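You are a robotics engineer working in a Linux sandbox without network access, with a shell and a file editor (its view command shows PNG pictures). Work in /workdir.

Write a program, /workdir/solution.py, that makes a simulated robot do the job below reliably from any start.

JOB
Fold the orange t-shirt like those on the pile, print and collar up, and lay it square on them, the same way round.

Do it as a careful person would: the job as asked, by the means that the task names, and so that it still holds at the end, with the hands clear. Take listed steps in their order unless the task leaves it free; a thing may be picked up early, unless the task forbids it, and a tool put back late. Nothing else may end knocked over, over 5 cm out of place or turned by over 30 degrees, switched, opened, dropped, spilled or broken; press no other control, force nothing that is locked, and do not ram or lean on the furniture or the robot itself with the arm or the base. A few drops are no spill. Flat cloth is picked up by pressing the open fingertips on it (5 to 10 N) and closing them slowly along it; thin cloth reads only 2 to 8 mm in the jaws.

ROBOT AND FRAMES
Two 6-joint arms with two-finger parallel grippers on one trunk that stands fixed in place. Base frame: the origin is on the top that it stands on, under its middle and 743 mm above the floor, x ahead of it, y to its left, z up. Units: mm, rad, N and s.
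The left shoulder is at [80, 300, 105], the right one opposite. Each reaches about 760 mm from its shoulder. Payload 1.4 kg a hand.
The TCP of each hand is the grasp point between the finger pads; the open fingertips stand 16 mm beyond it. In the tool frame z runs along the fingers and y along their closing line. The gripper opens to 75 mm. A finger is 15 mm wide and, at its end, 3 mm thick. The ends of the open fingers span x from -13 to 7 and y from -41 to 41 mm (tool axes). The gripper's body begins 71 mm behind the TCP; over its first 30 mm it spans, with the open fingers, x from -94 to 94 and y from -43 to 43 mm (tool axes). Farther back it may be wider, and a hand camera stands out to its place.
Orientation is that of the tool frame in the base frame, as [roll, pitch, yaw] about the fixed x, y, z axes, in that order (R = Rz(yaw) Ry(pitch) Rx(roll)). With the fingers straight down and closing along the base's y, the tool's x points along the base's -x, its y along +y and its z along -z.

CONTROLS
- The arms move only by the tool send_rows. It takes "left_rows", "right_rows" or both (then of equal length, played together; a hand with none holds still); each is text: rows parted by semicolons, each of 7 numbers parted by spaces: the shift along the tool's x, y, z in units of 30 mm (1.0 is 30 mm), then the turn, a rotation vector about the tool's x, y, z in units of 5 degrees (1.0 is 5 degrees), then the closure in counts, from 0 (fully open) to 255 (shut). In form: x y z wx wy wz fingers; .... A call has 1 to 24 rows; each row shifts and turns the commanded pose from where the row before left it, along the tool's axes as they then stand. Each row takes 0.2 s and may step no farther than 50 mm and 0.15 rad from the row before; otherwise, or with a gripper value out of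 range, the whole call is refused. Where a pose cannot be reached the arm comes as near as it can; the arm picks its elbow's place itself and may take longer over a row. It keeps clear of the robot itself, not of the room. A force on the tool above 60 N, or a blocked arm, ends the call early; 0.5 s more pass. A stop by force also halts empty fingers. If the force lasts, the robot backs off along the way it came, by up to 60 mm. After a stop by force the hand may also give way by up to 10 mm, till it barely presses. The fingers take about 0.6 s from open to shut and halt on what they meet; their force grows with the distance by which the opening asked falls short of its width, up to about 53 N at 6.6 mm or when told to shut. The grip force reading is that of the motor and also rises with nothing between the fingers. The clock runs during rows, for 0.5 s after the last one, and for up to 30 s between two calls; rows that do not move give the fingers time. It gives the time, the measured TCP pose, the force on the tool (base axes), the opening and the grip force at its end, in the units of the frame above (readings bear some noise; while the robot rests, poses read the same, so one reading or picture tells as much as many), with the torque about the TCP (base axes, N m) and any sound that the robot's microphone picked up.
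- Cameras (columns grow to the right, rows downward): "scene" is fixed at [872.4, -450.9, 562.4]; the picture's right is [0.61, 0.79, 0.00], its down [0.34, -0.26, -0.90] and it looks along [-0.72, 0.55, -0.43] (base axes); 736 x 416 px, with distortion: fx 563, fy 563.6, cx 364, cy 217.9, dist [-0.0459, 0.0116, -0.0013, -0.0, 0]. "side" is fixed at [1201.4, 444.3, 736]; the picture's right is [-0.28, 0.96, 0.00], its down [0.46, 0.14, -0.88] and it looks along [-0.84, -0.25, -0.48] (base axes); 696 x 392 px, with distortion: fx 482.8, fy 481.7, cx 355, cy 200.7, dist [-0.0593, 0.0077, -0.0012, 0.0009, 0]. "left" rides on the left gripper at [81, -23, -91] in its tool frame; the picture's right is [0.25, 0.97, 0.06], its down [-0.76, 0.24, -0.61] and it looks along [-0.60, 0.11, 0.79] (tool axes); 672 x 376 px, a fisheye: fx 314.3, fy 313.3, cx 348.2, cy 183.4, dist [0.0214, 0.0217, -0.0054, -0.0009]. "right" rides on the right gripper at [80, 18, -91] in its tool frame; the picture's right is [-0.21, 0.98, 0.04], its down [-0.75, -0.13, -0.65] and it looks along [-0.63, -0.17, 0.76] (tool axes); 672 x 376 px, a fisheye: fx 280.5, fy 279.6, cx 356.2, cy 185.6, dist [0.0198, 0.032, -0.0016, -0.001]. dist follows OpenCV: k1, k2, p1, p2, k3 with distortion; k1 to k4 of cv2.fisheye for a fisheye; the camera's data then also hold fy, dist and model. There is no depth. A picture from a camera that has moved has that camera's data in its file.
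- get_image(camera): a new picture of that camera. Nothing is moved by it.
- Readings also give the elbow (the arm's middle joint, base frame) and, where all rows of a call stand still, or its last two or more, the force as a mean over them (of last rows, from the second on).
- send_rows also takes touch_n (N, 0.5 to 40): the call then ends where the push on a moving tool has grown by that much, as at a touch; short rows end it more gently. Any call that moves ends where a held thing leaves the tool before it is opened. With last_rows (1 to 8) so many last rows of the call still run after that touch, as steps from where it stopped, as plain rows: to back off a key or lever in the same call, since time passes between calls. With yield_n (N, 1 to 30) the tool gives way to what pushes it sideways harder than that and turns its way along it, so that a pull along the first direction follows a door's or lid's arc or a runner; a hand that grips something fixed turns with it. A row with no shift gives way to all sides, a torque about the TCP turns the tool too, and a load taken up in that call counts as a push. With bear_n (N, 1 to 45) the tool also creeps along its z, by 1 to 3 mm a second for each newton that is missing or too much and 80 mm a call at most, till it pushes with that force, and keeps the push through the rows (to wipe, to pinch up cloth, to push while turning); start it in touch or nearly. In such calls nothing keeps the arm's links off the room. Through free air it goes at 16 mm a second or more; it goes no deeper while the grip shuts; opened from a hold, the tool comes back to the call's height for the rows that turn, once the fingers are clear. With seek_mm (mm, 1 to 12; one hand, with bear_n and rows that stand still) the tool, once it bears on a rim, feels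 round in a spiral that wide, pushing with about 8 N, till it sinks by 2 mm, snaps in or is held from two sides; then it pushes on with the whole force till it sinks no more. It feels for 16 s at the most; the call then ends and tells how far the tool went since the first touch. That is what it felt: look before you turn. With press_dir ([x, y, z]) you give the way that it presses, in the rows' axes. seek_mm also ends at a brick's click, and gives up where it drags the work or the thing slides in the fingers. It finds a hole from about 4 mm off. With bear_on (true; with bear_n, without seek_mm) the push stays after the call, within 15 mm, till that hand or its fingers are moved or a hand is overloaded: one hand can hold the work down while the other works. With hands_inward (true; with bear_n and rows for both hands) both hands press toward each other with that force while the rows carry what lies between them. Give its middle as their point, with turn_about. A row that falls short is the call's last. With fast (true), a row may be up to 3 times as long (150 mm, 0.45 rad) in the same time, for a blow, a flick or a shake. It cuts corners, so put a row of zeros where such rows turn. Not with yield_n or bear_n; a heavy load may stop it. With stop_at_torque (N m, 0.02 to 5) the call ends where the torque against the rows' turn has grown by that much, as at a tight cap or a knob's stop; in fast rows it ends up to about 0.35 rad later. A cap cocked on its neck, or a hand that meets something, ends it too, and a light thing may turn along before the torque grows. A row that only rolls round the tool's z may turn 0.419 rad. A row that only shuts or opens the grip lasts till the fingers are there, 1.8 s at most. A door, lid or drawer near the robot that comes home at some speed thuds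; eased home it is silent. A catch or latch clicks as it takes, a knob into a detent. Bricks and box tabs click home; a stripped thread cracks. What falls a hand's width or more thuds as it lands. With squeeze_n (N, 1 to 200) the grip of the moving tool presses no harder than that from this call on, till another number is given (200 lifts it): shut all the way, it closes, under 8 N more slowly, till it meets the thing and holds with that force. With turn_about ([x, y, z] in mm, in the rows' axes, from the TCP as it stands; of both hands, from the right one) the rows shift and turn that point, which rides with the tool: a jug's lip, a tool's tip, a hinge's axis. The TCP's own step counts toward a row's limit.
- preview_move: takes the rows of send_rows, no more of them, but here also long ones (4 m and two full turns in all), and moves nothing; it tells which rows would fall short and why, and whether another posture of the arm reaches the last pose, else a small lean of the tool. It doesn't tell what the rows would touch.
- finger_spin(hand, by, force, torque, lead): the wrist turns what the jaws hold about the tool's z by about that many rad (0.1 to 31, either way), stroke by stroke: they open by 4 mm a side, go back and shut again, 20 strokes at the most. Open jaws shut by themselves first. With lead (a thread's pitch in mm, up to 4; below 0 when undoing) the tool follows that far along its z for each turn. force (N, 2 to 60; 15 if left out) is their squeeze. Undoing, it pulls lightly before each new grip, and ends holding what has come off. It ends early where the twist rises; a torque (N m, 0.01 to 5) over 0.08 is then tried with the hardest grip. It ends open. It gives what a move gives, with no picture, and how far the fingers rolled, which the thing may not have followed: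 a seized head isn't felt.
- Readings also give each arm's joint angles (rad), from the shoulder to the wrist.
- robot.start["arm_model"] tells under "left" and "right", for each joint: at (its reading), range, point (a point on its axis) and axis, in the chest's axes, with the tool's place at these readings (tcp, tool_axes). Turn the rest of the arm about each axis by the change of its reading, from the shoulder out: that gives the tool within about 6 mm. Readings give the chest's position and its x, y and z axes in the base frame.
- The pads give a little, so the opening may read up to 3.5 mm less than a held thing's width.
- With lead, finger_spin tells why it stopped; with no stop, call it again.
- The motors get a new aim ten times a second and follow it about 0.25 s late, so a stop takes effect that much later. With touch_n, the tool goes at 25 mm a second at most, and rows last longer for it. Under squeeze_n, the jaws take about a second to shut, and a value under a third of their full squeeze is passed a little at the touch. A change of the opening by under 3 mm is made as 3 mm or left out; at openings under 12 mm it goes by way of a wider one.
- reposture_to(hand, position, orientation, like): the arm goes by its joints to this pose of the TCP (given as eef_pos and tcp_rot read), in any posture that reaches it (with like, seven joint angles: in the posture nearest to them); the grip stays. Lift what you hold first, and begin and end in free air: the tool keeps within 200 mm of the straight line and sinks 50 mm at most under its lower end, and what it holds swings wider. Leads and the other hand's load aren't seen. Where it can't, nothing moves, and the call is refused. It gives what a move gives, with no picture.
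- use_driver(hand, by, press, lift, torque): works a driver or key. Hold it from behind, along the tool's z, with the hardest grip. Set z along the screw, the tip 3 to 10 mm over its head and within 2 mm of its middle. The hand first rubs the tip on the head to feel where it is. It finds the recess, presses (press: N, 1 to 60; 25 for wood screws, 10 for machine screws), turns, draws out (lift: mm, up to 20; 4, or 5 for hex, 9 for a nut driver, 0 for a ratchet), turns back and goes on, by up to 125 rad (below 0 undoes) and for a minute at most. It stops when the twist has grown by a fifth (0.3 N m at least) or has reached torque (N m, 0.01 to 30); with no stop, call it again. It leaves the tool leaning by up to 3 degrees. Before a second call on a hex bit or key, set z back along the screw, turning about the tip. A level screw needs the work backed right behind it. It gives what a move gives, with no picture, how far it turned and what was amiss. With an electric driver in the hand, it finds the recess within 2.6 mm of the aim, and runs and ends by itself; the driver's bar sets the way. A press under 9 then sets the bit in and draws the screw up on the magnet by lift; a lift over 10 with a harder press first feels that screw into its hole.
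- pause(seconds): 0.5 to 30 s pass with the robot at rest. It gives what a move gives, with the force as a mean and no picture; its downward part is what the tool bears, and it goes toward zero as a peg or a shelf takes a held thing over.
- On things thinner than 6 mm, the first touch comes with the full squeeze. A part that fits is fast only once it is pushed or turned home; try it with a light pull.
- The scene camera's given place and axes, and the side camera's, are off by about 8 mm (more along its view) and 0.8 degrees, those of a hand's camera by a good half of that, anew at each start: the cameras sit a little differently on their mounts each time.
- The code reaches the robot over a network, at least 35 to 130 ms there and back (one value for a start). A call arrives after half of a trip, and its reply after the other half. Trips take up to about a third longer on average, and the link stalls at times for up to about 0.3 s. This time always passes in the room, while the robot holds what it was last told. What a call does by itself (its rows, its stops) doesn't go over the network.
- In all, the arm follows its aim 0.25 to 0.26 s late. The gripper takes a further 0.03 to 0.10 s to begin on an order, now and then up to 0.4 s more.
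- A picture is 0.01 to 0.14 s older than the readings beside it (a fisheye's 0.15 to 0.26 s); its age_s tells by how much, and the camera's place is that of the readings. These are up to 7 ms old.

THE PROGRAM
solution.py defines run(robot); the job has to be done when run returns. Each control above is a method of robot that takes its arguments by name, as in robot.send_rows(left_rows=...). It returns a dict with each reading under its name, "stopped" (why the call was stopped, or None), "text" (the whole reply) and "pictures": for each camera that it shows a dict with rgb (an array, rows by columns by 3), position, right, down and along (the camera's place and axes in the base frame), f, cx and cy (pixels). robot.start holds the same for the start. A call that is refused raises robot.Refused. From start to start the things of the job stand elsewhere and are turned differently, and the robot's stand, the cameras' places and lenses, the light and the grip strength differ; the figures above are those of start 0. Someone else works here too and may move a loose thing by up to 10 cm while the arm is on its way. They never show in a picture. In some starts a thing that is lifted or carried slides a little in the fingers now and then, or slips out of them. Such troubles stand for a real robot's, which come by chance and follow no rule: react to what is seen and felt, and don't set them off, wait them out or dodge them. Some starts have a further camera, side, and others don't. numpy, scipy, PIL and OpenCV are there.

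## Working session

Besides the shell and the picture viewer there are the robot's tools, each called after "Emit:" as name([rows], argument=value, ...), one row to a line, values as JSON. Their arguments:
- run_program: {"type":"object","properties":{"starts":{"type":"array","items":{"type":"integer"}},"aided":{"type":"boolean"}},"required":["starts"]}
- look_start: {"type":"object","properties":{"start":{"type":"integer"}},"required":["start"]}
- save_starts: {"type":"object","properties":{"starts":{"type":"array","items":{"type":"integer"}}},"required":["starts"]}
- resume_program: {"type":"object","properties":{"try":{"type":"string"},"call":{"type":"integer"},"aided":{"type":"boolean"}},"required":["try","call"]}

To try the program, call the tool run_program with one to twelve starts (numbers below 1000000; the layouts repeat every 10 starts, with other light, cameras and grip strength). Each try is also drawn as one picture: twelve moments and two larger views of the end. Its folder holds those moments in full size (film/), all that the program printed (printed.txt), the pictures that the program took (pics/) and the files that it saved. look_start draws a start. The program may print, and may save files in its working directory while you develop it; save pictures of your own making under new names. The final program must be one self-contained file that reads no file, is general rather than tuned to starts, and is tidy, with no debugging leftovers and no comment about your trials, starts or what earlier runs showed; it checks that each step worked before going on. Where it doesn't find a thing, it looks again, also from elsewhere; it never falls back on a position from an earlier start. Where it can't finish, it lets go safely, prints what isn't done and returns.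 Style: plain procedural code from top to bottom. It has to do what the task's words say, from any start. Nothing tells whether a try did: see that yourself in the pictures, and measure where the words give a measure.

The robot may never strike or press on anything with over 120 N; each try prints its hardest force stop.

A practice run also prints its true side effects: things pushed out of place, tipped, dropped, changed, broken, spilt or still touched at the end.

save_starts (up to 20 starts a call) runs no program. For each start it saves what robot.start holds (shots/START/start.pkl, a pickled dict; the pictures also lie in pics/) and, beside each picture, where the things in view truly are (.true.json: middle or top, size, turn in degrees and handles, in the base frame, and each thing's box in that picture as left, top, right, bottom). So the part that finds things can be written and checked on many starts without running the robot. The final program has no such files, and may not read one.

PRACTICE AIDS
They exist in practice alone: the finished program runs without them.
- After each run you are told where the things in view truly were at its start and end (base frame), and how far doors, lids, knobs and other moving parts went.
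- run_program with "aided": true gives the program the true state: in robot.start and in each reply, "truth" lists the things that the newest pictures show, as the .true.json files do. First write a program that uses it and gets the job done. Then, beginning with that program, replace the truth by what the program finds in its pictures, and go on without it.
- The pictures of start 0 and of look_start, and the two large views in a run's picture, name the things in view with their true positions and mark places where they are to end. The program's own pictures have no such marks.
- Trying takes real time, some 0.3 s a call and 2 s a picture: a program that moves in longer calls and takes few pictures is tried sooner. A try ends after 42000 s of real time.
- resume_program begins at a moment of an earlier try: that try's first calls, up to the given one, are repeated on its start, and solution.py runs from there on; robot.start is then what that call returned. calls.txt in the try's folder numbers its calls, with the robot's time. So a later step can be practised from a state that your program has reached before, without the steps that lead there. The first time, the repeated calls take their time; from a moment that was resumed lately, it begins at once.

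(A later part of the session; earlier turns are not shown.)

```bash
cd /workdir && ls . src dev runs && wc -l src/* dev/* && cat src/a_arm.py src/b_cam.py
```

```text
.:
dev
pics
runs
shots
solution.py
src
start0
v

dev:
ba.py
ba2.py
cam.py
dbg.py
e1.py
e2.py
e3.py
e_short.py
e_side.py
e_survey.py
fake.py
kin.py
lg.py
maps.py
mk.py
mont.py
mot.py
off.py
prim.py
spy.py
t1.py
t10.py
t11.py
t12.py
t13.py
t2.py
t3.py
t4.py
t5.py
t6.py
t7.py
t8.py
t9.py

runs:
002_start4
003_start14
003_start3
003_start8
005_start14
005_start24
005_start34
005_start4
005_start44
005_start54
005_start64
005_start74
006_start8
007_start10
007_start11
007_start12
007_start13
007_start14
007_start15
007_start16
007_start17
007_start18
007_start19
008_start14
008_start24
008_start34
008_start4
008_start44
008_start54
008_start64
008_start74
009_start1
009_start11
009_start18
009_start5

src:
a_arm.py
b_cam.py
c_move.py
d_find.py
e_grip.py
   199 src/a_arm.py
   282 src/b_cam.py
   164 src/c_move.py
   176 src/d_find.py
   171 src/e_grip.py
    64 dev/ba.py
    43 dev/ba2.py
    27 dev/cam.py
    27 dev/dbg.py
    23 dev/e1.py
    79 dev/e2.py
    28 dev/e3.py
     9 dev/e_short.py
    30 dev/e_side.py
    28 dev/e_survey.py
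    32 dev/fake.py
    76 dev/kin.py
    18 dev/lg.py
    20 dev/maps.py
     6 dev/mk.py
    14 dev/mont.py
    52 dev/mot.py
    21 dev/off.py
   107 dev/prim.py
    61 dev/spy.py
    25 dev/t1.py
    19 dev/t10.py
    23 dev/t11.py
    31 dev/t12.py
    15 dev/t13.py
    15 dev/t2.py
    15 dev/t3.py
    35 dev/t4.py
    29 dev/t5.py
    10 dev/t6.py
    21 dev/t7.py
     8 dev/t8.py
    14 dev/t9.py
  2017 total
"""Folds the t-shirt that lies on the table and lays it on the pile of folded ones.

Lengths are in mm and angles in rad, in the base frame. The dict `rig` carries the robot and all that is known so far.
"""
import itertools
import re

import cv2
import numpy as np
from scipy import ndimage
from scipy.optimize import least_squares
from scipy.spatial import ConvexHull
from scipy.spatial.transform import Rotation

HANDS = ("left", "right")
OTHER = {"left": "right", "right": "left"}
UP = np.array([0.0, 0.0, 1.0])

# The arms: each joint's place in the link before it, its axis, and the range that is used.
BASE = {"left": np.array([60.0, 300.0]), "right": np.array([60.0, -300.0])}
LINKS = np.array([[0, 0, 104.9], [20, 0, 0], [0, 0, 264], [-60.07, 0, 244.94], [0, 0, 74.1], [0, 0, 0]], float)
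AXES = np.eye(3)[[2, 1, 1, 1, 0, 2]]
TCP = np.array([44.0, 0.0, 166.2])
TIP = np.array([-2.0, 0.0, 16.0])
Q_LOW = np.array([-2.3, -0.6, 0.45, -1.45, -1.35, -2.0])
Q_HIGH = np.array([2.3, 1.9, 2.85, 1.49, 1.35, 2.0])
STIFFNESS = np.array([80.0, 80.0, 80.0, 10.0, 10.0, 10.0]) * 1000
LINK_WEIGHTS = np.array([12.0, 9.0, 15.0])


class Unfinished(Exception):
    """The job cannot go on; the message tells why."""


# ---------------------------------------------------------------- geometry and kinematics

def unit(v):
    return np.asarray(v, float) / (np.linalg.norm(v) + 1e-12)


def heading(angle):
    return np.array([np.cos(angle), np.sin(angle)])


def left_of(v):
    return np.array([-v[1], v[0]])


def angle_of(v):
    return np.arctan2(v[1], v[0])


def wrap(angle):
    return (angle + np.pi) % (2 * np.pi) - np.pi


def turn(rotvec):
    return cv2.Rodrigues(np.asarray(rotvec, float))[0]


def turn_of(R):
    return Rotation.from_matrix(R).as_rotvec()


def link_frames(hand, q, flaws=None):
    """Places and axes of the six links. flaws: a shift and a tilt for each joint, and the give of three under load."""
    if flaws is not None:
        q = q + np.r_[0, flaws[36:39] * gravity_load(hand, q), 0, 0]
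    p, R = np.array([*BASE[hand], 0.0]), np.eye(3)
    places, frames = [], []
    for j in range(6):
        p = p + R @ (LINKS[j] if flaws is None else LINKS[j] + flaws[6 * j:6 * j + 3])
        if flaws is not None:
            R = R @ turn(flaws[6 * j + 3:6 * j + 6])
        R = R @ turn(AXES[j] * q[j])
        places.append(p)
        frames.append(R)
    return np.array(places), np.array(frames)


def gravity_load(hand, q):
    """The rough torque (N m) of the arm's own weight on shoulder, elbow and wrist."""
    places, frames = link_frames(hand, q)
    out = np.r_[places[1:4], [places[4] + 30 * frames[5][:, 2]]] @ frames[0][:, 0]
    middles = np.array([(out[0] + out[1]) / 2, (out[1] + out[2]) / 2, out[3]])
    return np.array([LINK_WEIGHTS[j:] @ (middles[j:] - out[j]) for j in range(3)]) / 1000


def forward(hand, q, flaws=None):
    """The TCP's place and the tool's axes."""
    places, frames = link_frames(hand, q, flaws)
    return places[5] + frames[5] @ TCP, frames[5]


def inverse(hand, tip, R):
    """Joint angles of the flawless arm for a place of the fingertips and tool axes; None where the arm is too short."""
    knuckle = tip - R @ (TCP + TIP)
    flat = knuckle[:2] - BASE[hand]
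    out = np.array([*unit(flat), 0.0])
    side = np.array([-out[1], out[0], 0.0])
    pitch = np.arctan2(R[:, 2] @ out, R[2, 2]) % (2 * np.pi)
    upper, fore = LINKS[2, 2], np.hypot(LINKS[3, 0], LINKS[3, 2])
    a = np.hypot(*flat) - LINKS[1, 0] - LINKS[4, 2] * np.sin(pitch)
    b = knuckle[2] - LINKS[0, 2] - LINKS[4, 2] * np.cos(pitch)
    cos_bend = (a * a + b * b - upper ** 2 - fore ** 2) / (2 * upper * fore)
    if abs(cos_bend) > 1:
        return None
    bend = np.arccos(cos_bend)
    shoulder = np.arctan2(a, b) - np.arctan2(fore * np.sin(bend), upper + fore * cos_bend)
    elbow = bend - np.arctan2(LINKS[3, 0], LINKS[3, 2])
    return np.array([angle_of(flat), shoulder, elbow, pitch - shoulder - elbow,
                     -np.arcsin(np.clip(R[:, 2] @ side, -1, 1)), np.arctan2(R[:, 0] @ side, R[:, 1] @ side)])


def leeway(q):
    """How far the joints stay from the ends of their ranges; below zero the pose is out of reach."""
    return -1.0 if q is None else min((q - Q_LOW).min(), (Q_HIGH - q).min())


def tip_pose(rig, hand, q):
    """Where the fingertips and the tool's axes truly are at these motor angles."""
    p, R = forward(hand, q, rig["flaws"][hand])
    return p + R @ TIP, R


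FLAWLESS = {"flaws": dict.fromkeys(HANDS)}


def joints_for(rig, hand, tip, R, guess=None, level=0.0):
    """Motor angles that truly put the fingertips there, with the tool as near to R as the arm allows.

    level weighs how strictly the slope of the closing line is kept.
    """
    if guess is None:
        guess = inverse(hand, tip, R)
    if guess is None:
        bearing = angle_of(tip[:2] - BASE[hand])
        side = heading(bearing + np.pi / 2)
        guess = [bearing, 1.0, 0.7, 1.1, 0.0, np.arctan2(R[:2, 0] @ side, R[:2, 1] @ side)]
    q = np.clip(guess, Q_LOW, Q_HIGH)
    for _ in range(25):
        places, frames = link_frames(hand, q, rig["flaws"][hand])
        here, axes = places[5] + frames[5] @ (TCP + TIP), np.einsum("jab,jb->ja", frames, AXES)
        miss = np.r_[tip - here, 15 * turn_of(R @ frames[5].T), level * (R[2, 1] - frames[5][2, 1])]
        slopes = np.c_[np.cross(axes, here - places), 15 * axes, level * np.cross(axes, frames[5][:, 1])[:, 2]].T
        step, free = np.zeros(6), np.ones(6, bool)
        while free.any():
            part = slopes[:, free]
            step[free] = np.linalg.solve(part.T @ part + 30 * np.eye(free.sum()), part.T @ (miss - slopes[:, ~free] @ step[~free]))
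            beyond = np.maximum(Q_LOW - q - step, q + step - Q_HIGH) * free
            if beyond.max() <= 1e-9:
                break
            j = beyond.argmax()
            step[j], free[j] = np.clip(q[j] + step[j], Q_LOW[j], Q_HIGH[j]) - q[j], False
        q = q + step * min(1.0, 0.3 / (np.abs(step).max() + 1e-12))
        if np.abs(step).max() < 1e-3:
            break
    return q


def arm_balls(hand, q):
    """Balls (x, y, z, radius) that cover the arm. The last six cover the hand and its camera."""
    places, frames = link_frames(hand, q)
    t = np.linspace(0, 1, 5)[:, None]
    hand_balls = np.array([[0, 0, 45, 38], [0, 28, 90, 38], [0, -28, 90, 38], [25, 0, 130, 30], [42, 0, 168, 16], [125, 0, 73, 20]], float)
    hand_balls[:, :3] = places[5] + hand_balls[:, :3] @ frames[5].T
    links = np.r_[[places[0] - 60 * UP], places[1] + t * (places[2] - places[1]), places[2] + t[1:] * (places[3] - places[2]),
                  [places[4], places[4] - 50 * frames[3][:, 0]]]
    return np.r_[np.c_[links, np.full(len(links), 45.0)], hand_balls]


MAST_BALLS = np.array([[0, 0, 28, 56]] + [[-0.2 * z, 0, z, 26 + 0.03 * z] for z in range(70, 700, 45)], float)
STAND_BALLS = np.r_[MAST_BALLS, [[60, y, 15, 45] for y in (-365, -235, 235, 365)]]


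def gap(a, b):
    """The least distance between two sets of balls."""
    return (np.linalg.norm(a[:, None, :3] - b[None, :, :3], axis=2) - a[:, None, 3] - b[None, :, 3]).min()


def own_gap(balls):
    """The least gap of an arm to the robot's stand, and of its hand to its own upper arm."""
    return min(gap(balls[5:], STAND_BALLS), gap(balls[-8:], balls[:4]))


def clearance(joints):
    """The least gap between any parts of the robot."""
    balls = [arm_balls(hand, q) for hand, q in joints.items()]
    return min(gap(*balls), *map(own_gap, balls))


def read_joints(reply, hand):
    angles = reply[hand + "_joint angles"]
    sign = -1.0 if hand == "left" else 1.0
    return np.array([sign * angles[0], angles[1], angles[3], angles[4], sign * (angles[5] - np.pi / 2), sign * angles[6]])


def read_pose(reply, hand):
    return np.array(reply[hand + "_eef_pos"], float), Rotation.from_euler("xyz", reply[hand + "_tcp_rot"]).as_matrix()


# ---------------------------------------------------------------- cameras

# The shut fingers in a hand camera's picture: along and across them from their tips, in focal lengths.
FINGER_SIDE = np.array([[-0.04, 0.03], [0.42, 0.34], [0.5, 0.36], [0.5, 0.5], [1.2, 0.5]])
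SHUT_FINGERS = np.r_[FINGER_SIDE, FINGER_SIDE[::-1] * [1, -1]]


def project(view, points):
    """Pixels of points in the base frame; far outside the picture where the camera cannot see them."""
    lens = view["lens"]
    k = [float(c) for c in lens["dist"]]
    seen = (points - view["place"].astype(points.dtype)) @ view["axes"].astype(points.dtype)
    a, b, depth = seen[..., 0], seen[..., 1], seen[..., 2]
    if lens.get("model") == "fisheye":
        r = np.sqrt(a * a + b * b) + 1e-6
        angle = np.arctan2(r, depth)
        t = angle * angle
        scale = angle * (1 + t * (k[0] + t * (k[1] + t * (k[2] + t * k[3])))) / r
        x, y, valid = a * scale, b * scale, angle < 1.35
    else:
        a, b = a / np.maximum(depth, 1.0), b / np.maximum(depth, 1.0)
        t = np.minimum(a * a + b * b, 2.0)
        scale = 1 + t * (k[0] + t * (k[1] + t * k[4]))
        x = a * scale + 2 * k[2] * a * b + k[3] * (t + 2 * a * a)
        y = b * scale + k[2] * (t + 2 * b * b) + 2 * k[3] * a * b
        valid = (depth > 1) & (t < 1.5)
    return np.where(valid, lens["f"] * x + lens["cx"], -99), np.where(valid, lens["fy"] * y + lens["cy"], -99)


def make_grid(centre, half, step):
    """A square of places on the table; its rows run along x and its columns along y."""
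    ticks = np.arange(-half, half + step / 2, step)
    xy = np.stack(np.meshgrid(centre[0] + ticks, centre[1] + ticks, indexing="ij"), -1)
    return {"xy": xy.astype(np.float32), "step": step, "corner": xy[0, 0]}


def sample(grid, layer, xy, outside=0.0):
    cells = (np.asarray(xy, float) - grid["corner"]) / grid["step"]
    return ndimage.map_coordinates(np.asarray(layer, np.float32), cells.reshape(-1, 2).T, order=1, cval=outside).reshape(cells.shape[:-1])


def from_above(view, layer, grid, z):
    """A layer of the picture as it looks from above if all lies at the height z."""
    z = np.broadcast_to(np.asarray(z, np.float32), grid["xy"].shape[:2])
    u, v = project(view, np.dstack([grid["xy"], z]))
    return cv2.remap(view[layer], u.astype(np.float32), v.astype(np.float32), cv2.INTER_LINEAR)


def blur(layer, sigma):
    return cv2.GaussianBlur(np.asarray(layer, np.float32), (0, 0), sigma)


def disc(radius):
    return cv2.getStructuringElement(cv2.MORPH_ELLIPSE, (2 * int(radius) + 1,) * 2)


def morph(mask, operation, radius):
    return cv2.morphologyEx(mask.astype(np.uint8), operation, disc(radius)) > 0


def tones(rgb):
    """How red, how yellow and how bright each pixel is."""
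    soft = np.log(blur(rgb, 0.8) + 8)
    return soft[..., 0] - soft[..., 1], soft[..., 1] - soft[..., 2], soft[..., 1]


def hidden_part(view, joints):
    """The pixels that the robot itself may cover."""
    hidden = (view["rgb"].max(2) < 12).astype(np.uint8)
    balls = [MAST_BALLS] + [arm_balls(hand, q)[:-8 if hand == view["camera"] else None] for hand, q in joints.items()]
    for ball in np.vstack(balls):
        ray = unit(ball[:3] - view["place"])
        across = unit(np.cross(ray, view["axes"][:, 1]))
        rim = ball[:3] + (ball[3] + 12) * heading(np.arange(12) * np.pi / 6).T @ [across, np.cross(ray, across)]
        pixels = np.column_stack(project(view, rim))
        pixels = pixels[pixels[:, 0] != -99]
        if len(pixels) > 2:
            cv2.fillConvexPoly(hidden, cv2.convexHull(pixels.astype(np.int32)), 1)
    if view["camera"] in HANDS:
        p, R = forward(view["camera"], joints[view["camera"]])
        given = {"lens": view["lens"], "place": view["given"][0], "axes": view["given"][1]}
        tips, root = np.column_stack(project(given, p + np.array([TIP, [0, 0, -70]]) @ R.T))
        along = unit(root - tips) * view["lens"]["f"]
        cv2.fillPoly(hidden, [(tips + SHUT_FINGERS @ [along, left_of(along)]).astype(np.int32)], 1)
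    return morph(hidden, cv2.MORPH_DILATE, 4)


def make_view(rig, camera, picture):
    """A picture with its camera's pose and its layers: orange cloth, what is seen not to be cloth, and the cloth's weave."""
    rgb = np.asarray(picture["rgb"])
    lens = {"fy": picture["f"], "dist": np.zeros(5), **{k: picture[k] for k in ("f", "fy", "cx", "cy", "dist", "model") if k in picture}}
    place, axes = np.array(picture["position"], float), np.column_stack([picture["right"], picture["down"], picture["along"]])
    view = {"camera": camera, "lens": lens, "rgb": rgb, "given": (place, axes), "play": np.zeros(6)}
    joints = {hand: read_joints(rig["reply"], hand) for hand in HANDS}
    if camera in HANDS:
        p, R = read_pose(rig["reply"], camera)
        rig["mount"].setdefault(camera, (R.T @ (place - p), R.T @ axes))
        view["joints"] = joints[camera]
    place_view(rig, view)
    redness, yellowness, _ = tones(rgb)
    orange = morph((redness > 0.34) & (yellowness > 0.18), cv2.MORPH_ERODE, 3)
    if orange.sum() > rig["orange"].get(camera, (0, 300))[1]:
        rig["orange"][camera] = np.percentile(redness[orange], 60), orange.sum()
    typical = rig["orange"].get(camera, (0.55, 0))[0]
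    cloth = morph((redness > typical - 0.15) & (yellowness > 0.1), cv2.MORPH_OPEN, 1)
    cloth |= morph(cloth, cv2.MORPH_DILATE, 1) & (redness > typical - 0.33)
    hidden = hidden_part(view, joints)
    whole = cloth | ndimage.binary_fill_holes(morph(cloth, cv2.MORPH_CLOSE, 3)) & ~hidden
    inner = morph(whole, cv2.MORPH_ERODE, 1).astype(np.float32)
    shade = np.log(rgb[..., 0] + 20.0 + rgb[..., 1]).astype(np.float32)
    view["weave"] = (shade - blur(shade * inner, 4) / (blur(inner, 4) + 1e-6)) * inner
    view["ink"] = np.clip((typical - redness - 0.1) / 0.4, 0, 1).astype(np.float32) * morph(whole, cv2.MORPH_ERODE, 3)
    view["cloth"], view["bare"] = whole.astype(np.float32), (~whole & ~hidden).astype(np.float32)
    return view


def take_view(rig, camera):
    return make_view(rig, camera, rig["robot"].get_image(camera=camera)["pictures"][camera])


def camera_pose(rig, hand, q):
    flaws = rig["flaws"][hand]
    p, R = forward(hand, q, flaws)
    place, axes = rig["mount"][hand]
    return p + R @ (place + flaws[39:42]), R @ turn(flaws[42:45]) @ axes


def place_view(rig, view):
    """Sets the view's pose from all that is known of the flaws of its arm or mount."""
    if view["camera"] in HANDS:
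        view["place"], view["axes"] = camera_pose(rig, view["camera"], view["joints"] + view["play"])
    else:
        flaws = rig["flaws"][view["camera"]]
        view["place"], view["axes"] = view["given"][0] + flaws[:3], turn(flaws[3:]) @ view["given"][1]


# ---------------------------------------------------------------- calibration on the cloth's weave

ARM_SPREAD = np.r_[np.c_[np.array([3.0, 1, 1, 1, 1, 0.7])[:, None] * np.ones(3),
                         np.radians(0.25 + AXES * np.array([0.6, 0.8, 0.8, 2.2, 2.2, 2.7])[:, None])].ravel(),
                   np.radians([0.15, 0.25, 0.7]), [3.5] * 3, np.radians([0.4] * 3)]
MOUNT_SPREAD = np.r_[[6.0] * 3, np.radians([0.5] * 3)]
PLAY_SPREAD = np.radians([0.25, 0.15, 0.15, 0.25, 0.25, 0.35])
CLOTH_TOP = 7.0


def weave_marks(rig, view, grid, height):
    """Marks in the weave: their places on the grid, descriptors, and rays in the camera's axes."""
    z = rig["table"] + height
    picture = np.clip(128 + 1000 * from_above(view, "weave", grid, z), 0, 255).astype(np.uint8)
    mask = morph(from_above(view, "cloth", grid, z) > 0.5, cv2.MORPH_ERODE, 2).astype(np.uint8)
    keys, descriptors = cv2.SIFT_create(nfeatures=2000, contrastThreshold=0.012).detectAndCompute(picture, mask)
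    xy = grid["corner"] + grid["step"] * np.array([k.pt[::-1] for k in keys]).reshape(-1, 2)
    rays = (np.c_[xy, np.full(len(xy), z)] - view["place"]) @ view["axes"]
    return {"view": view, "xy": xy, "descriptors": descriptors, "rays": rays / np.linalg.norm(rays, axis=1, keepdims=True)}


def tie(a, b, height, spread, reach):
    """The marks that two views share, if any. They lie `height` over the table, give or take `spread`."""
    if min(len(a["xy"]), len(b["xy"])) < 12:
        return []
    pairs = cv2.BFMatcher().knnMatch(a["descriptors"], b["descriptors"], 2)
    pairs = np.array([(m.queryIdx, m.trainIdx) for m, n in pairs if m.distance < 0.78 * n.distance], int).reshape(-1, 2)
    pairs = pairs[np.linalg.norm(a["xy"][pairs[:, 0]] - b["xy"][pairs[:, 1]], axis=1) < reach]
    if len(pairs) < 12:
        return []
    agree = cv2.findHomography(a["xy"][pairs[:, 0]], b["xy"][pairs[:, 1]], cv2.RANSAC, 1.5 + spread / 8)[1]
    pairs = pairs[agree[:, 0] > 0]
    if len(pairs) < 12:
        return []
    pairs = pairs[np.random.default_rng(0).permutation(len(pairs))[:40]]
    return [{"views": (a["view"], b["view"]), "rays": (a["rays"][pairs[:, 0]], b["rays"][pairs[:, 1]]), "height": height, "spread": spread}]


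def twists(point, axes):
    """Motions (shift at the origin, turn) for unit shifts along three axes and unit turns about them at a point."""
    return np.r_[np.c_[axes.T, np.zeros((3, 3))], np.c_[np.cross(point, axes.T), axes.T]]


def view_twists(rig, view):
    """How the camera moves with each flaw, and for a hand's camera with the play of each joint."""
    if view["camera"] not in HANDS:
        return twists(view["place"], np.eye(3))
    places, frames = link_frames(view["camera"], view["joints"], rig["flaws"][view["camera"]])
    axes = np.einsum("jab,jb->ja", frames, AXES)
    joints = np.c_[np.cross(places, axes), axes]
    links = [twists(p, R) for p, R in zip(places, [np.eye(3), *frames[:5]])]
    return np.vstack([*links, joints[1:4] * gravity_load(view["camera"], view["joints"])[:, None], twists(view["place"], frames[5]), joints])


def tie_terms(rig, link):
    """A tie's misses in units of their noise, and their slopes by the motion of both cameras and by the table's height."""
    z = rig["table"] + link["height"]
    heights = sum(view["place"][2] - z for view in link["views"])
    miss, parallax, noise, slopes, rises = 0, 0, 0, [], []
    for sign, view, rays in zip((1, -1), link["views"], link["rays"]):
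        d = rays @ view["axes"].T
        far = (z - view["place"][2]) / d[:, 2]
        hits = view["place"] + d * far[:, None]
        slant = d[:, :2] / d[:, 2:]
        motion = np.concatenate([np.broadcast_to(np.eye(3), (len(d), 3, 3)), np.cross(hits[:, None], np.eye(3))], 2)
        slopes.append(sign * (motion[:, :2] - slant[:, :, None] * motion[:, 2:]))
        rises.append([0, 0, 1, view["place"][1], -view["place"][0], 0])
        miss, parallax = miss + sign * hits[:, :2], parallax + sign * slant
        noise = noise + (0.55 * far / view["lens"]["f"]) ** 2 / np.abs(d[:, 2])
    slopes = np.concatenate([*slopes, parallax[:, :, None]], 2) - miss[:, :, None] * np.r_[rises[0], rises[1], -2] / heights
    along = parallax / (np.linalg.norm(parallax, axis=1, keepdims=True) + 1e-9)
    loose = 1 - np.sqrt(noise / (noise + link["spread"] ** 2 * (parallax ** 2).sum(1)))
    whiten = (np.eye(2) - loose[:, None, None] * along[:, :, None] * along[:, None]) / np.sqrt(noise)[:, None, None]
    return (whiten @ miss[:, :, None])[:, :, 0], whiten @ slopes


def calibrate(rig, ties, play_only=False):
    """Finds the play of the joints, the flaws of arms and camera mounts, and the table's height, at which all ties agree."""
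    views = list({id(v): v for link in ties for v in link["views"]}.values())
    table = np.array([rig["table"]])
    unknowns = [(table, np.array([8.0]))] + [(f, ARM_SPREAD if c in HANDS else MOUNT_SPREAD) for c, f in rig["flaws"].items()]
    unknowns += [(v["play"], PLAY_SPREAD) for v in views if v["camera"] in HANDS]
    ends = np.cumsum([len(values) for values, _ in unknowns])
    slots = {id(values): np.arange(end - len(values), end) for (values, _), end in zip(unknowns, ends)}
    spread = np.concatenate([s for _, s in unknowns])
    free = np.arange(len(spread)) >= (ends[len(rig["flaws"])] if play_only else 0)
    for _ in range(6):
        normal, pull = np.diag(spread ** -2.0), np.concatenate([values for values, _ in unknowns]) / spread ** 2
        motion = {id(v): view_twists(rig, v) for v in views}
        for link in ties:
            miss, slopes = tie_terms(rig, link)
            size = (miss ** 2).sum(1)
            link["miss"] = np.sqrt(np.median(size))
            weight = (1 + size / max(3.0, 2 * link["miss"] ** 2))[:, None] ** -0.5
            miss, slopes = (miss * weight).ravel(), (slopes * weight[:, :, None]).reshape(-1, 13)
            spreadout = np.zeros((13, len(spread)))
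            spreadout[12, 0] = 1
            for first, v in zip((0, 6), link["views"]):
                columns = np.r_[slots[id(rig["flaws"][v["camera"]])], slots.get(id(v["play"]), [])].astype(int)
                spreadout[first:first + 6, columns] = motion[id(v)].T
            used = np.flatnonzero(spreadout.any(0))
            part = spreadout[:, used]
            normal[np.ix_(used, used)] += part.T @ (slopes.T @ slopes) @ part
            pull[used] += part.T @ (slopes.T @ miss)
        step = np.zeros(len(spread))
        step[free] = -spread[free] * np.linalg.solve((normal * np.outer(spread, spread))[np.ix_(free, free)], (pull * spread)[free])
        for values, _ in unknowns:
            values += step[slots[id(values)]]
        rig["table"] = float(table[0])
        for view in views:
            place_view(rig, view)


# ---------------------------------------------------------------- maps of the cloth

def cloth_map(rig, views, centre, half, top, step=1.5):
    """The cloth's outline, height over the table and colour, from views that see it from different places."""
    grid = make_grid(centre, half, step)
    levels = np.arange(0.0, top, 2.5)
    window = lambda layer: cv2.blur(layer, (7, 7))
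    scores = []
    for level in levels:
        layers = [[from_above(v, name, grid, rig["table"] + level) for name in ("weave", "cloth", "bare")] for v in views]
        weaves = [w - window(w) for w, _, _ in layers]
        weaves = [w / np.sqrt(window(w * w) + 2e-5) for w in weaves]
        cloths = [c for _, c, _ in layers]
        pairs = list(itertools.combinations(range(len(views)), 2))
        alike = sum(weaves[i] * weaves[j] * cloths[i] * cloths[j] for i, j in pairs)
        seen = sum(cloths[i] * cloths[j] for i, j in pairs)
        bare = np.mean([b for _, _, b in layers], 0)
        scores.append(blur(alike, 3) / (blur(seen, 3) + 0.15) - bare - (seen < 0.5))
    scores = np.array(scores)
    weights = np.exp(12 * (scores - scores.max(0)))
    weights *= np.abs(np.arange(len(levels))[:, None, None] - scores.argmax(0)) <= 1
    height = ((weights * levels[:, None, None]).sum(0) / weights.sum(0)).astype(np.float32)
    sure = morph((scores.max(0) > 0.3) & (np.abs(height - ndimage.median_filter(height, 7)) < 4), cv2.MORPH_OPEN, 2)
    if sure.any():
        height = height[tuple(ndimage.distance_transform_edt(~sure, return_distances=False, return_indices=True))]
    rim = rig["table"] + np.maximum(0.6 * blur(height, 5), 2)
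    cloth = sum(from_above(v, "cloth", grid, rim) for v in views)
    bare = sum(from_above(v, "bare", grid, rim) for v in views)
    shown = [from_above(v, "cloth", grid, rig["table"] + height)[..., None] + 1e-3 for v in views]
    rgb = sum(from_above(v, "rgb", grid, rig["table"] + height) * w for v, w in zip(views, shown)) / sum(shown)
    return {"grid": grid, "cloth": cloth > 0.5 + 1.5 * bare, "height": height, "sure": sure, "rgb": rgb, "views": views}
```

```bash
cd /workdir && cat src/c_move.py src/d_find.py
```

```text
# ---------------------------------------------------------------- moving the arms

PARKED = np.array([0.0, 0.0, 1.65, 1.35, 0.0, 0.0])
TRAVEL_HEIGHT = 115.0


def settle(rig, hand):
    """Makes the arm's command agree with where it stands, so that rows start from a known pose."""
    reply = rig["reply"]
    rig["joints"][hand] = read_joints(reply, hand)
    try:
        rig["reply"] = rig["robot"].reposture_to(hand=hand, position=list(reply[hand + "_eef_pos"]), orientation=list(reply[hand + "_tcp_rot"]))
    except rig["robot"].Refused:
        print("The %s arm goes on from its readings." % hand)


def rows_text(hand, q, way):
    """Rows that lead the tool from the motor angles q through the (motor angles, opening) entries of a way."""
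    p, R = forward(hand, q)
    rows = []
    for q, opening in way:
        p1, R1 = forward(hand, q)
        step = [*(R.T @ (p1 - p) / 30), *(np.degrees(turn_of(R.T @ R1)) / 5)]
        rows.append(" ".join("%.5f" % v for v in step) + " %d" % round(np.clip(255 * (1 - opening / 75), 0, 255)))
        p, R = p1, R1
    return ";".join(rows)


def stride(hand, a, b):
    """The length of the move from the motor angles a to b, in full rows, by its quickest part."""
    poses = [forward(hand, a + t * (b - a)) for t in np.linspace(0, 1, 7)]
    return 6 * max(max(np.linalg.norm(p1 - p) / 50, np.linalg.norm(turn_of(R.T @ R1)) / 0.15) for (p, R), (p1, R1) in zip(poses, poses[1:]))


def follow(rig, ways, pace=0.9):
    """Plays ways of equal length on one or both hands. Tells whether they ran to their end."""
    fine = {hand: [(rig["joints"][hand], rig["opening"][hand])] for hand in ways}
    for entries in zip(*ways.values()):
        count = int(max(stride(hand, fine[hand][-1][0], q) for hand, (q, _) in zip(ways, entries)) / pace) + 1
        for hand, (q, opening) in zip(ways, entries):
            last = fine[hand][-1][0]
            fine[hand] += [(last + (q - last) * (k + 1) / count, opening) for k in range(count)]
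    for first in range(1, len(next(iter(fine.values()))), 24):
        parts = {hand: way[first:first + 24] for hand, way in fine.items()}
        rows = {hand + "_rows": rows_text(hand, rig["joints"][hand], part) for hand, part in parts.items()}
        rig["reply"] = reply = rig["robot"].send_rows(**rows, **({"fast": True} if pace > 1 else {}))
        short = dict(re.findall(r"(left|right) hand out of reach[^:]*: row (\d+)", reply["text"]))
        for hand, part in parts.items():
            rig["joints"][hand], rig["opening"][hand] = part[min([len(part), *map(int, short.values())]) - 1]
            if reply["stopped"] or hand in short:
                rig["joints"][hand] = read_joints(reply, hand)
        if reply["stopped"] or short:
            rig["unsettled"].update(ways)
            return False
    return True


def within_reach(rig, ways):
    """Whether the robot would let the arms take these motor angles, one after the other."""
    rows = {}
    for hand, way in ways.items():
        q = rig["joints"][hand]
        rows[hand + "_rows"] = rows_text(hand, q, [(q, 40.0) for q in [*np.linspace(q, way[0], 9)[1:-1], *way]])
    try:
        text = rig["robot"].preview_move(**rows)["text"]
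    except rig["robot"].Refused:
        return True
    return all(int(row) < 8 for listed in re.findall(r"fall short: row ([\d, ]+)", text) for row in listed.split(","))


def free_way(rig, goals):
    """The least gap on the way to these motor angles, when all joints turn together."""
    return min(clearance({hand: q + t * (goals.get(hand, q) - q) for hand, q in rig["joints"].items()}) for t in np.linspace(0.1, 1, 10))


def lifted_way(rig, hand, goal, opening):
    """A way to these motor angles on which the fingertips stay over what stands on the table."""
    start = rig["joints"][hand]
    ends = [tip_pose(rig, hand, q)[0] for q in (start, goal)]
    way = []
    for t in (0.12, 0.35, 0.65, 0.9):
        q = start + t * (goal - start)
        tip, R = tip_pose(rig, hand, q)
        floor = min([rig["table"] + TRAVEL_HEIGHT] + [end[2] + np.linalg.norm((tip - end)[:2]) for end in ends])
        way.append((q if tip[2] >= floor else joints_for(rig, hand, np.r_[tip[:2], floor], R, q), opening))
    return way + [(goal, opening)]


def travel(rig, goals, openings=None):
    """Moves empty hands through free air: together if they keep clear of each other, else in turn or by way of parking."""
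    parking = [{hand: parked(rig, hand)} for hand in HANDS]
    singles = [{hand: q} for hand, q in goals.items()]
    plans = [[goals], singles, singles[::-1], parking + singles, parking[::-1] + singles, parking + singles[::-1], parking[::-1] + singles[::-1]]
    needed = min(15.0, clearance(rig["joints"]) - 3, clearance({**rig["joints"], **goals}) - 3)
    for plan in plans:
        states = itertools.accumulate(plan, lambda joints, stage: {**joints, **stage}, initial=rig["joints"])
        if all(free_way({"joints": joints}, stage) > needed for joints, stage in zip(states, plan)):
            break
    else:
        raise Unfinished("the arms are in each other's way")
    for stage in plan:
        ways = {hand: lifted_way(rig, hand, q, (openings or {}).get(hand, 0.0)) for hand, q in stage.items()}
        if not follow(rig, ways, pace=2.0):
            return False
    return True


def room_gap(rig, balls):
    """How far the balls stay inside the part of the room that is known to be free of walls."""
    return -(balls[:, :2] @ rig["room"][:, :2].T + rig["room"][:, 2] + balls[:, 3:]).max()


def rolling_gap(rig, hand, q):
    """The same for the arm and all that its camera sweeps when the hand rolls."""
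    balls = arm_balls(hand, q)
    return room_gap(rig, np.r_[balls, [[*balls[-5:-3, :3].mean(0), 135]]])


def parked(rig, hand):
    """The arm drawn in, and turned away from a wall if there may be one."""
    for bearing in np.linspace(0, -0.5 * np.sign(BASE[hand][1]), 11):
        q = np.r_[bearing, PARKED[1:5], rig["joints"][hand][5]]
        if rolling_gap(rig, hand, q) > 0:
            break
    return q


def view_joints(rig, hand, target, eye, roll):
    """Motor angles that bring the hand's camera near the place `eye`, with the target in the part that the fingers leave free."""
    others = np.r_[MAST_BALLS, arm_balls(OTHER[hand], parked(rig, OTHER[hand]))]

    def misses(q):
        place, axes = camera_pose(rig, hand, q)
        ray = unit(axes.T @ (target - place))
        balls = arm_balls(hand, q)
        room = min(gap(balls, others) - 40, gap(balls[-6:], balls[:3]) - 30, rolling_gap(rig, hand, q),
                   (balls[-6:, 2] - balls[-6:, 3]).min() - TRAVEL_HEIGHT)
        return np.r_[(place - eye) / [200, 200, 70], 2 * ray[0], 4 * (ray[1] + 0.32), 2 * (q[5] - roll), min(room, 0) / 5]

    low = np.maximum(Q_LOW + 0.05, [-9, 0, 0.6, -9, -9, -9])
    guess = np.clip([angle_of(eye[:2] - BASE[hand]) / 2, 0.3, 1.2, 1.3, 0, roll], low + 0.01, Q_HIGH - 0.06)
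    return least_squares(misses, guess, bounds=(low, Q_HIGH - 0.03), max_nfev=25, ftol=1e-3).x


def look(rig, hand, target, eye, roll):
    """A view of the target by this hand's camera, with the other arm parked."""
    goals = {hand: view_joints(rig, hand, np.asarray(target, float), np.asarray(eye, float), roll), OTHER[hand]: parked(rig, OTHER[hand])}
    if not travel(rig, goals) and not travel(rig, goals):
        raise Unfinished("the %s arm is blocked" % hand)
    while rig["unsettled"]:
        settle(rig, rig["unsettled"].pop())
    rig["reply"] = rig["robot"].pause(seconds=0.5)
    return take_view(rig, hand)


def make_rig(robot):
    reply = robot.start
    fixed = [camera for camera in reply.get("pictures", {}) if camera not in HANDS]
    return {"robot": robot, "reply": reply, "joints": {hand: read_joints(reply, hand) for hand in HANDS},
            "opening": {hand: reply[hand + "_gripper_width"] for hand in HANDS}, "unsettled": set(), "fixed": fixed,
            "flaws": {**{hand: np.zeros(45) for hand in HANDS}, **{camera: np.zeros(6) for camera in fixed}},
            "mount": {}, "orange": {}, "table": -5.0}


# ---------------------------------------------------------------- finding the table, the shirt and the pile

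PLAN = make_grid([350, 0], 900, 5.0)

# Half the outline of a shirt, from the hem to the neck: along its length and across it, from the middle of its body.
HALF_SHIRT = np.array([[-200, 151], [30, 152], [17, 187], [102, 240], [149, 160], [190, 62], [201, 51], [191, 28], [188, 1]], float)
SHIRT = np.r_[HALF_SHIRT, HALF_SHIRT[::-1] * [1, -1]]


def spot(thing, local):
    """Base-frame places of points given along and across a thing."""
    ahead = heading(thing["angle"])
    return thing["centre"] + thing.get("scale", 1.0) * np.asarray(local, float) @ [ahead, left_of(ahead)]


def along_outline(corners, step):
    return np.vstack([np.linspace(a, b, int(np.linalg.norm(b - a) / step) + 1, endpoint=False) for a, b in zip(corners, np.roll(corners, -1, 0))])


def filled(grid, corners):
    cells = ((corners - grid["corner"]) / grid["step"])[:, ::-1]
    return cv2.fillPoly(np.zeros(grid["xy"].shape[:2], np.uint8), [cells.round().astype(np.int32)], 1) > 0


def depth_in(mask, step):
    """How far each cell lies inside the mask; below zero outside it."""
    return step * np.where(mask, ndimage.distance_transform_edt(mask) - 0.5, 0.5 - ndimage.distance_transform_edt(~mask))


def joined_to(mask, seeds):
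    labels = ndimage.label(mask)[0]
    return mask & np.isin(labels, labels[seeds & mask])


def table_seen(rig, view):
    """The cells of the plan in which the view shows bare table top. Its colour is taken from around the cloth."""
    steep = np.linalg.norm(PLAN["xy"] - view["place"][:2], axis=2) < 2.4 * (view["place"][2] - rig["table"])
    cloth = morph((from_above(view, "cloth", PLAN, rig["table"]) > 0.5) & steep, cv2.MORPH_OPEN, 9)
    bare = (from_above(view, "bare", PLAN, rig["table"]) > 0.99) & steep
    redness, yellowness, brightness = tones(from_above(view, "rgb", PLAN, rig["table"]))
    greenness = yellowness - redness
    ring = morph(cloth, cv2.MORPH_DILATE, 12) & bare & (greenness > 0.12)
    if ring.sum() < 200:
        return np.zeros_like(bare)
    red, yellow, bright, green = (np.median(layer[ring]) for layer in (redness, yellowness, brightness, greenness))
    table = bare & (redness < red + 0.1) & (yellowness > yellow - 0.2) & (greenness > 0.55 * green) & (np.abs(brightness - bright) < 0.5)
    return joined_to(morph(table, cv2.MORPH_OPEN, 1), ring)


def draw_plan(rig, views):
    """Notes where the views show table and cloth, and from that the part of the room that has no walls."""
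    rig["top"] = np.any([table_seen(rig, view) for view in views], 0)
    cloth, bare = (sum(from_above(view, layer, PLAN, rig["table"]) for view in views) for layer in ("cloth", "bare"))
    rig["cloth"] = cloth > 0.5 + bare
    balls = np.vstack([arm_balls(hand, read_joints(rig["robot"].start, hand)) for hand in HANDS])
    rims = balls[:, None, :2] + (balls[:, None, 3:] + 25) * heading(np.arange(16) * np.pi / 8).T
    inner = morph(morph(rig["top"] | morph(rig["cloth"], cv2.MORPH_OPEN, 12), cv2.MORPH_CLOSE, 8), cv2.MORPH_ERODE, 6)
    cameras = [view["place"][:2] for view in views]
    rig["room"] = ConvexHull(np.vstack([*rims, PLAN["xy"][inner], cameras])).equations


def widest_cloth(rig):
    """The middle of the widest patch of cloth in the plan, and half its width."""
    depth = depth_in(rig["cloth"], PLAN["step"])
    deepest = joined_to(depth > depth.max() - 15, depth == depth.max())
    return PLAN["xy"][deepest].mean(0).astype(float), depth.max()


def nearer_hand(xy):
    return min(HANDS, key=lambda hand: np.linalg.norm(xy - BASE[hand]))


def look_around(rig, hand, centre, stands, z=0.0):
    """Views of a place. A stand gives the aim's and the camera's offsets (outward, sideways), the camera's height and the roll."""
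    sign = 1.0 if rig["joints"][hand][5] + 0.001 * BASE[hand][1] > 0 else -1.0
    out = unit(centre - BASE[hand])
    axes = np.array([out, sign * left_of(out)])
    return [look(rig, hand, [*(centre + np.array(aim) @ axes), z], [*(centre + np.array(eye) @ axes), height], sign * roll)
            for aim, eye, height, roll in stands]


WIDE_STANDS = [((0, 90), (0, 70), 450, 1.9), ((0, -90), (0, -90), 450, 1.9)]
VARIED_STANDS = [((40, 50), (60, 120), 260, 1.2), ((60, 0), (-40, 0), 240, 0.0), ((-60, 0), (-120, 0), 240, -0.3),
                 ((0, -50), (0, -120), 260, -1.2), ((0, -70), (0, -60), 420, -1.9), ((0, 90), (0, 80), 420, -1.9)]
NEAR_STANDS = [((0, 0), (-30, 95), 340, 1.9), ((0, 0), (-110, 0), 330, 1.9), ((0, 0), (10, -85), 340, 1.9)]


def survey(rig):
    """Finds the cloth, and calibrates both arms on its weave. Returns the views that were taken, and the cloth's middle."""
    start = rig["robot"].start
    views = [make_view({**rig, "reply": start}, camera, picture) for camera, picture in start["pictures"].items()]
    draw_plan(rig, views)
    for hand in HANDS:
        settle(rig, hand)
    searches = [np.array(xy, float) for xy in ((330, 80), (330, -80), (380, 330), (380, -330))]
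    for attempt in range(7):
        centre, radius = widest_cloth(rig)
        if radius < (110 if attempt else 50):
            centre = searches[attempt % len(searches)]
        views += look_around(rig, nearer_hand(centre), centre, WIDE_STANDS)
        draw_plan(rig, views)
        centre, radius = widest_cloth(rig)
        if radius < 110:
            continue
        near = nearer_hand(centre)
        views = look_around(rig, OTHER[near], centre, WIDE_STANDS + VARIED_STANDS)
        views += look_around(rig, near, centre, WIDE_STANDS + VARIED_STANDS)
        views += [take_view(rig, camera) for camera in rig["fixed"]]
        grid = make_grid(centre, 190, 1.4)
        marks = [weave_marks(rig, view, grid, CLOTH_TOP) for view in views]
        richest = np.argsort([-len(m["xy"]) for m in marks])[:2]
        pairs = {(min(i, j), max(i, j)) for i in range(len(views)) for j in (*richest, 0, 8, max(i - 1, 0)) if i != j}
        ties = [link for i, j in sorted(pairs) for link in tie(marks[i], marks[j], CLOTH_TOP, 1.5, 110)]
        if len(ties) >= 15:
            calibrate(rig, ties)
            if np.percentile([link["miss"] for link in ties], 90) < 1.3 and max(np.abs(v["play"] / PLAY_SPREAD).max() for v in views) < 4:
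                draw_plan(rig, views)
                return views, widest_cloth(rig)[0]
        for flaws in rig["flaws"].values():
            flaws[:] = 0
        views = views[-4:]
    raise Unfinished("no shirt was found lying open on the table")


def fresh_map(rig, views, centre, half, height, top):
    """A map of cloth that is about `height` high, with the views first brought into agreement on it."""
    grid = make_grid(centre, min(half, 200), 1.3)
    marks = [weave_marks(rig, view, grid, height) for view in views]
    ties = [link for a, b in itertools.combinations(marks, 2) for link in tie(a, b, height, min(2 * height - 8, 40), 30)]
    if ties:
        calibrate(rig, ties, play_only=True)
    return cloth_map(rig, views, centre, half, top)


def fit_shirt(chart, sides, near=None):
    """Lays the outline of a shirt, folded in to `sides` (right, left), on the map. near: about where its collar points."""
    grid = chart["grid"]
    corners = np.c_[SHIRT[:, 0], np.clip(SHIRT[:, 1], *sides)]
    outline = along_outline(SHIRT, 6)
    free = outline[(outline[:, 1] > sides[0] + 15) & (outline[:, 1] < sides[1] - 15)]
    creases = np.array([[v, side] for side in sides if abs(side) < 150 for v in range(-180, 170, 25)]).reshape(-1, 2)
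    depth = depth_in(chart["cloth"], grid["step"])
    middle = grid["xy"][joined_to(depth > 0.6 * depth.max(), depth == depth.max())].mean(0)
    weights = np.r_[np.ones(len(free)), np.full(len(creases), 0.6)]
    points = np.r_[free, creases]

    def posed(x):
        return {"centre": x[:2], "angle": x[2] / 200, "scale": near["scale"] if near else 1 + x[3] / 200}

    def misses(x):
        return np.r_[weights * sample(grid, depth, spot(posed(x), points), -60), 0.2 * x[3]]

    fits = []
    for angle in near["angle"] + np.array([-0.5, 0, 0.5]) if near else np.arange(12) * np.pi / 6:
        x = np.r_[middle, 200 * angle, 0]
        for softness in (25, 4):
            fit = least_squares(lambda step: misses(x + step - 100), np.full(4, 100.0), loss="cauchy", f_scale=softness, diff_step=0.005, max_nfev=30)
            x = x + fit.x - 100
        fits.append((fit.cost, x))
    shirt = posed(min(fits, key=lambda fit: fit[0])[1])
    area = filled(grid, spot(shirt, corners))
    return {**shirt, "chart": chart, "sides": list(sides), "covered": chart["cloth"][area].mean()}


def edge_from(thing, local, toward):
    """Where the cloth ends, going from a point of the thing in a direction of the thing."""
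    ray = spot(thing, np.asarray(local, float) + np.arange(0, 260.0)[:, None] * unit(toward))
    outside = sample(thing["chart"]["grid"], thing["chart"]["cloth"], ray) < 0.5
    return ray[outside.argmax() if outside.any() else -1]


def local_of(thing, xy):
    ahead = heading(thing["angle"])
    return (np.asarray(xy) - thing["centre"]) @ np.column_stack([ahead, left_of(ahead)]) / thing.get("scale", 1.0)
```

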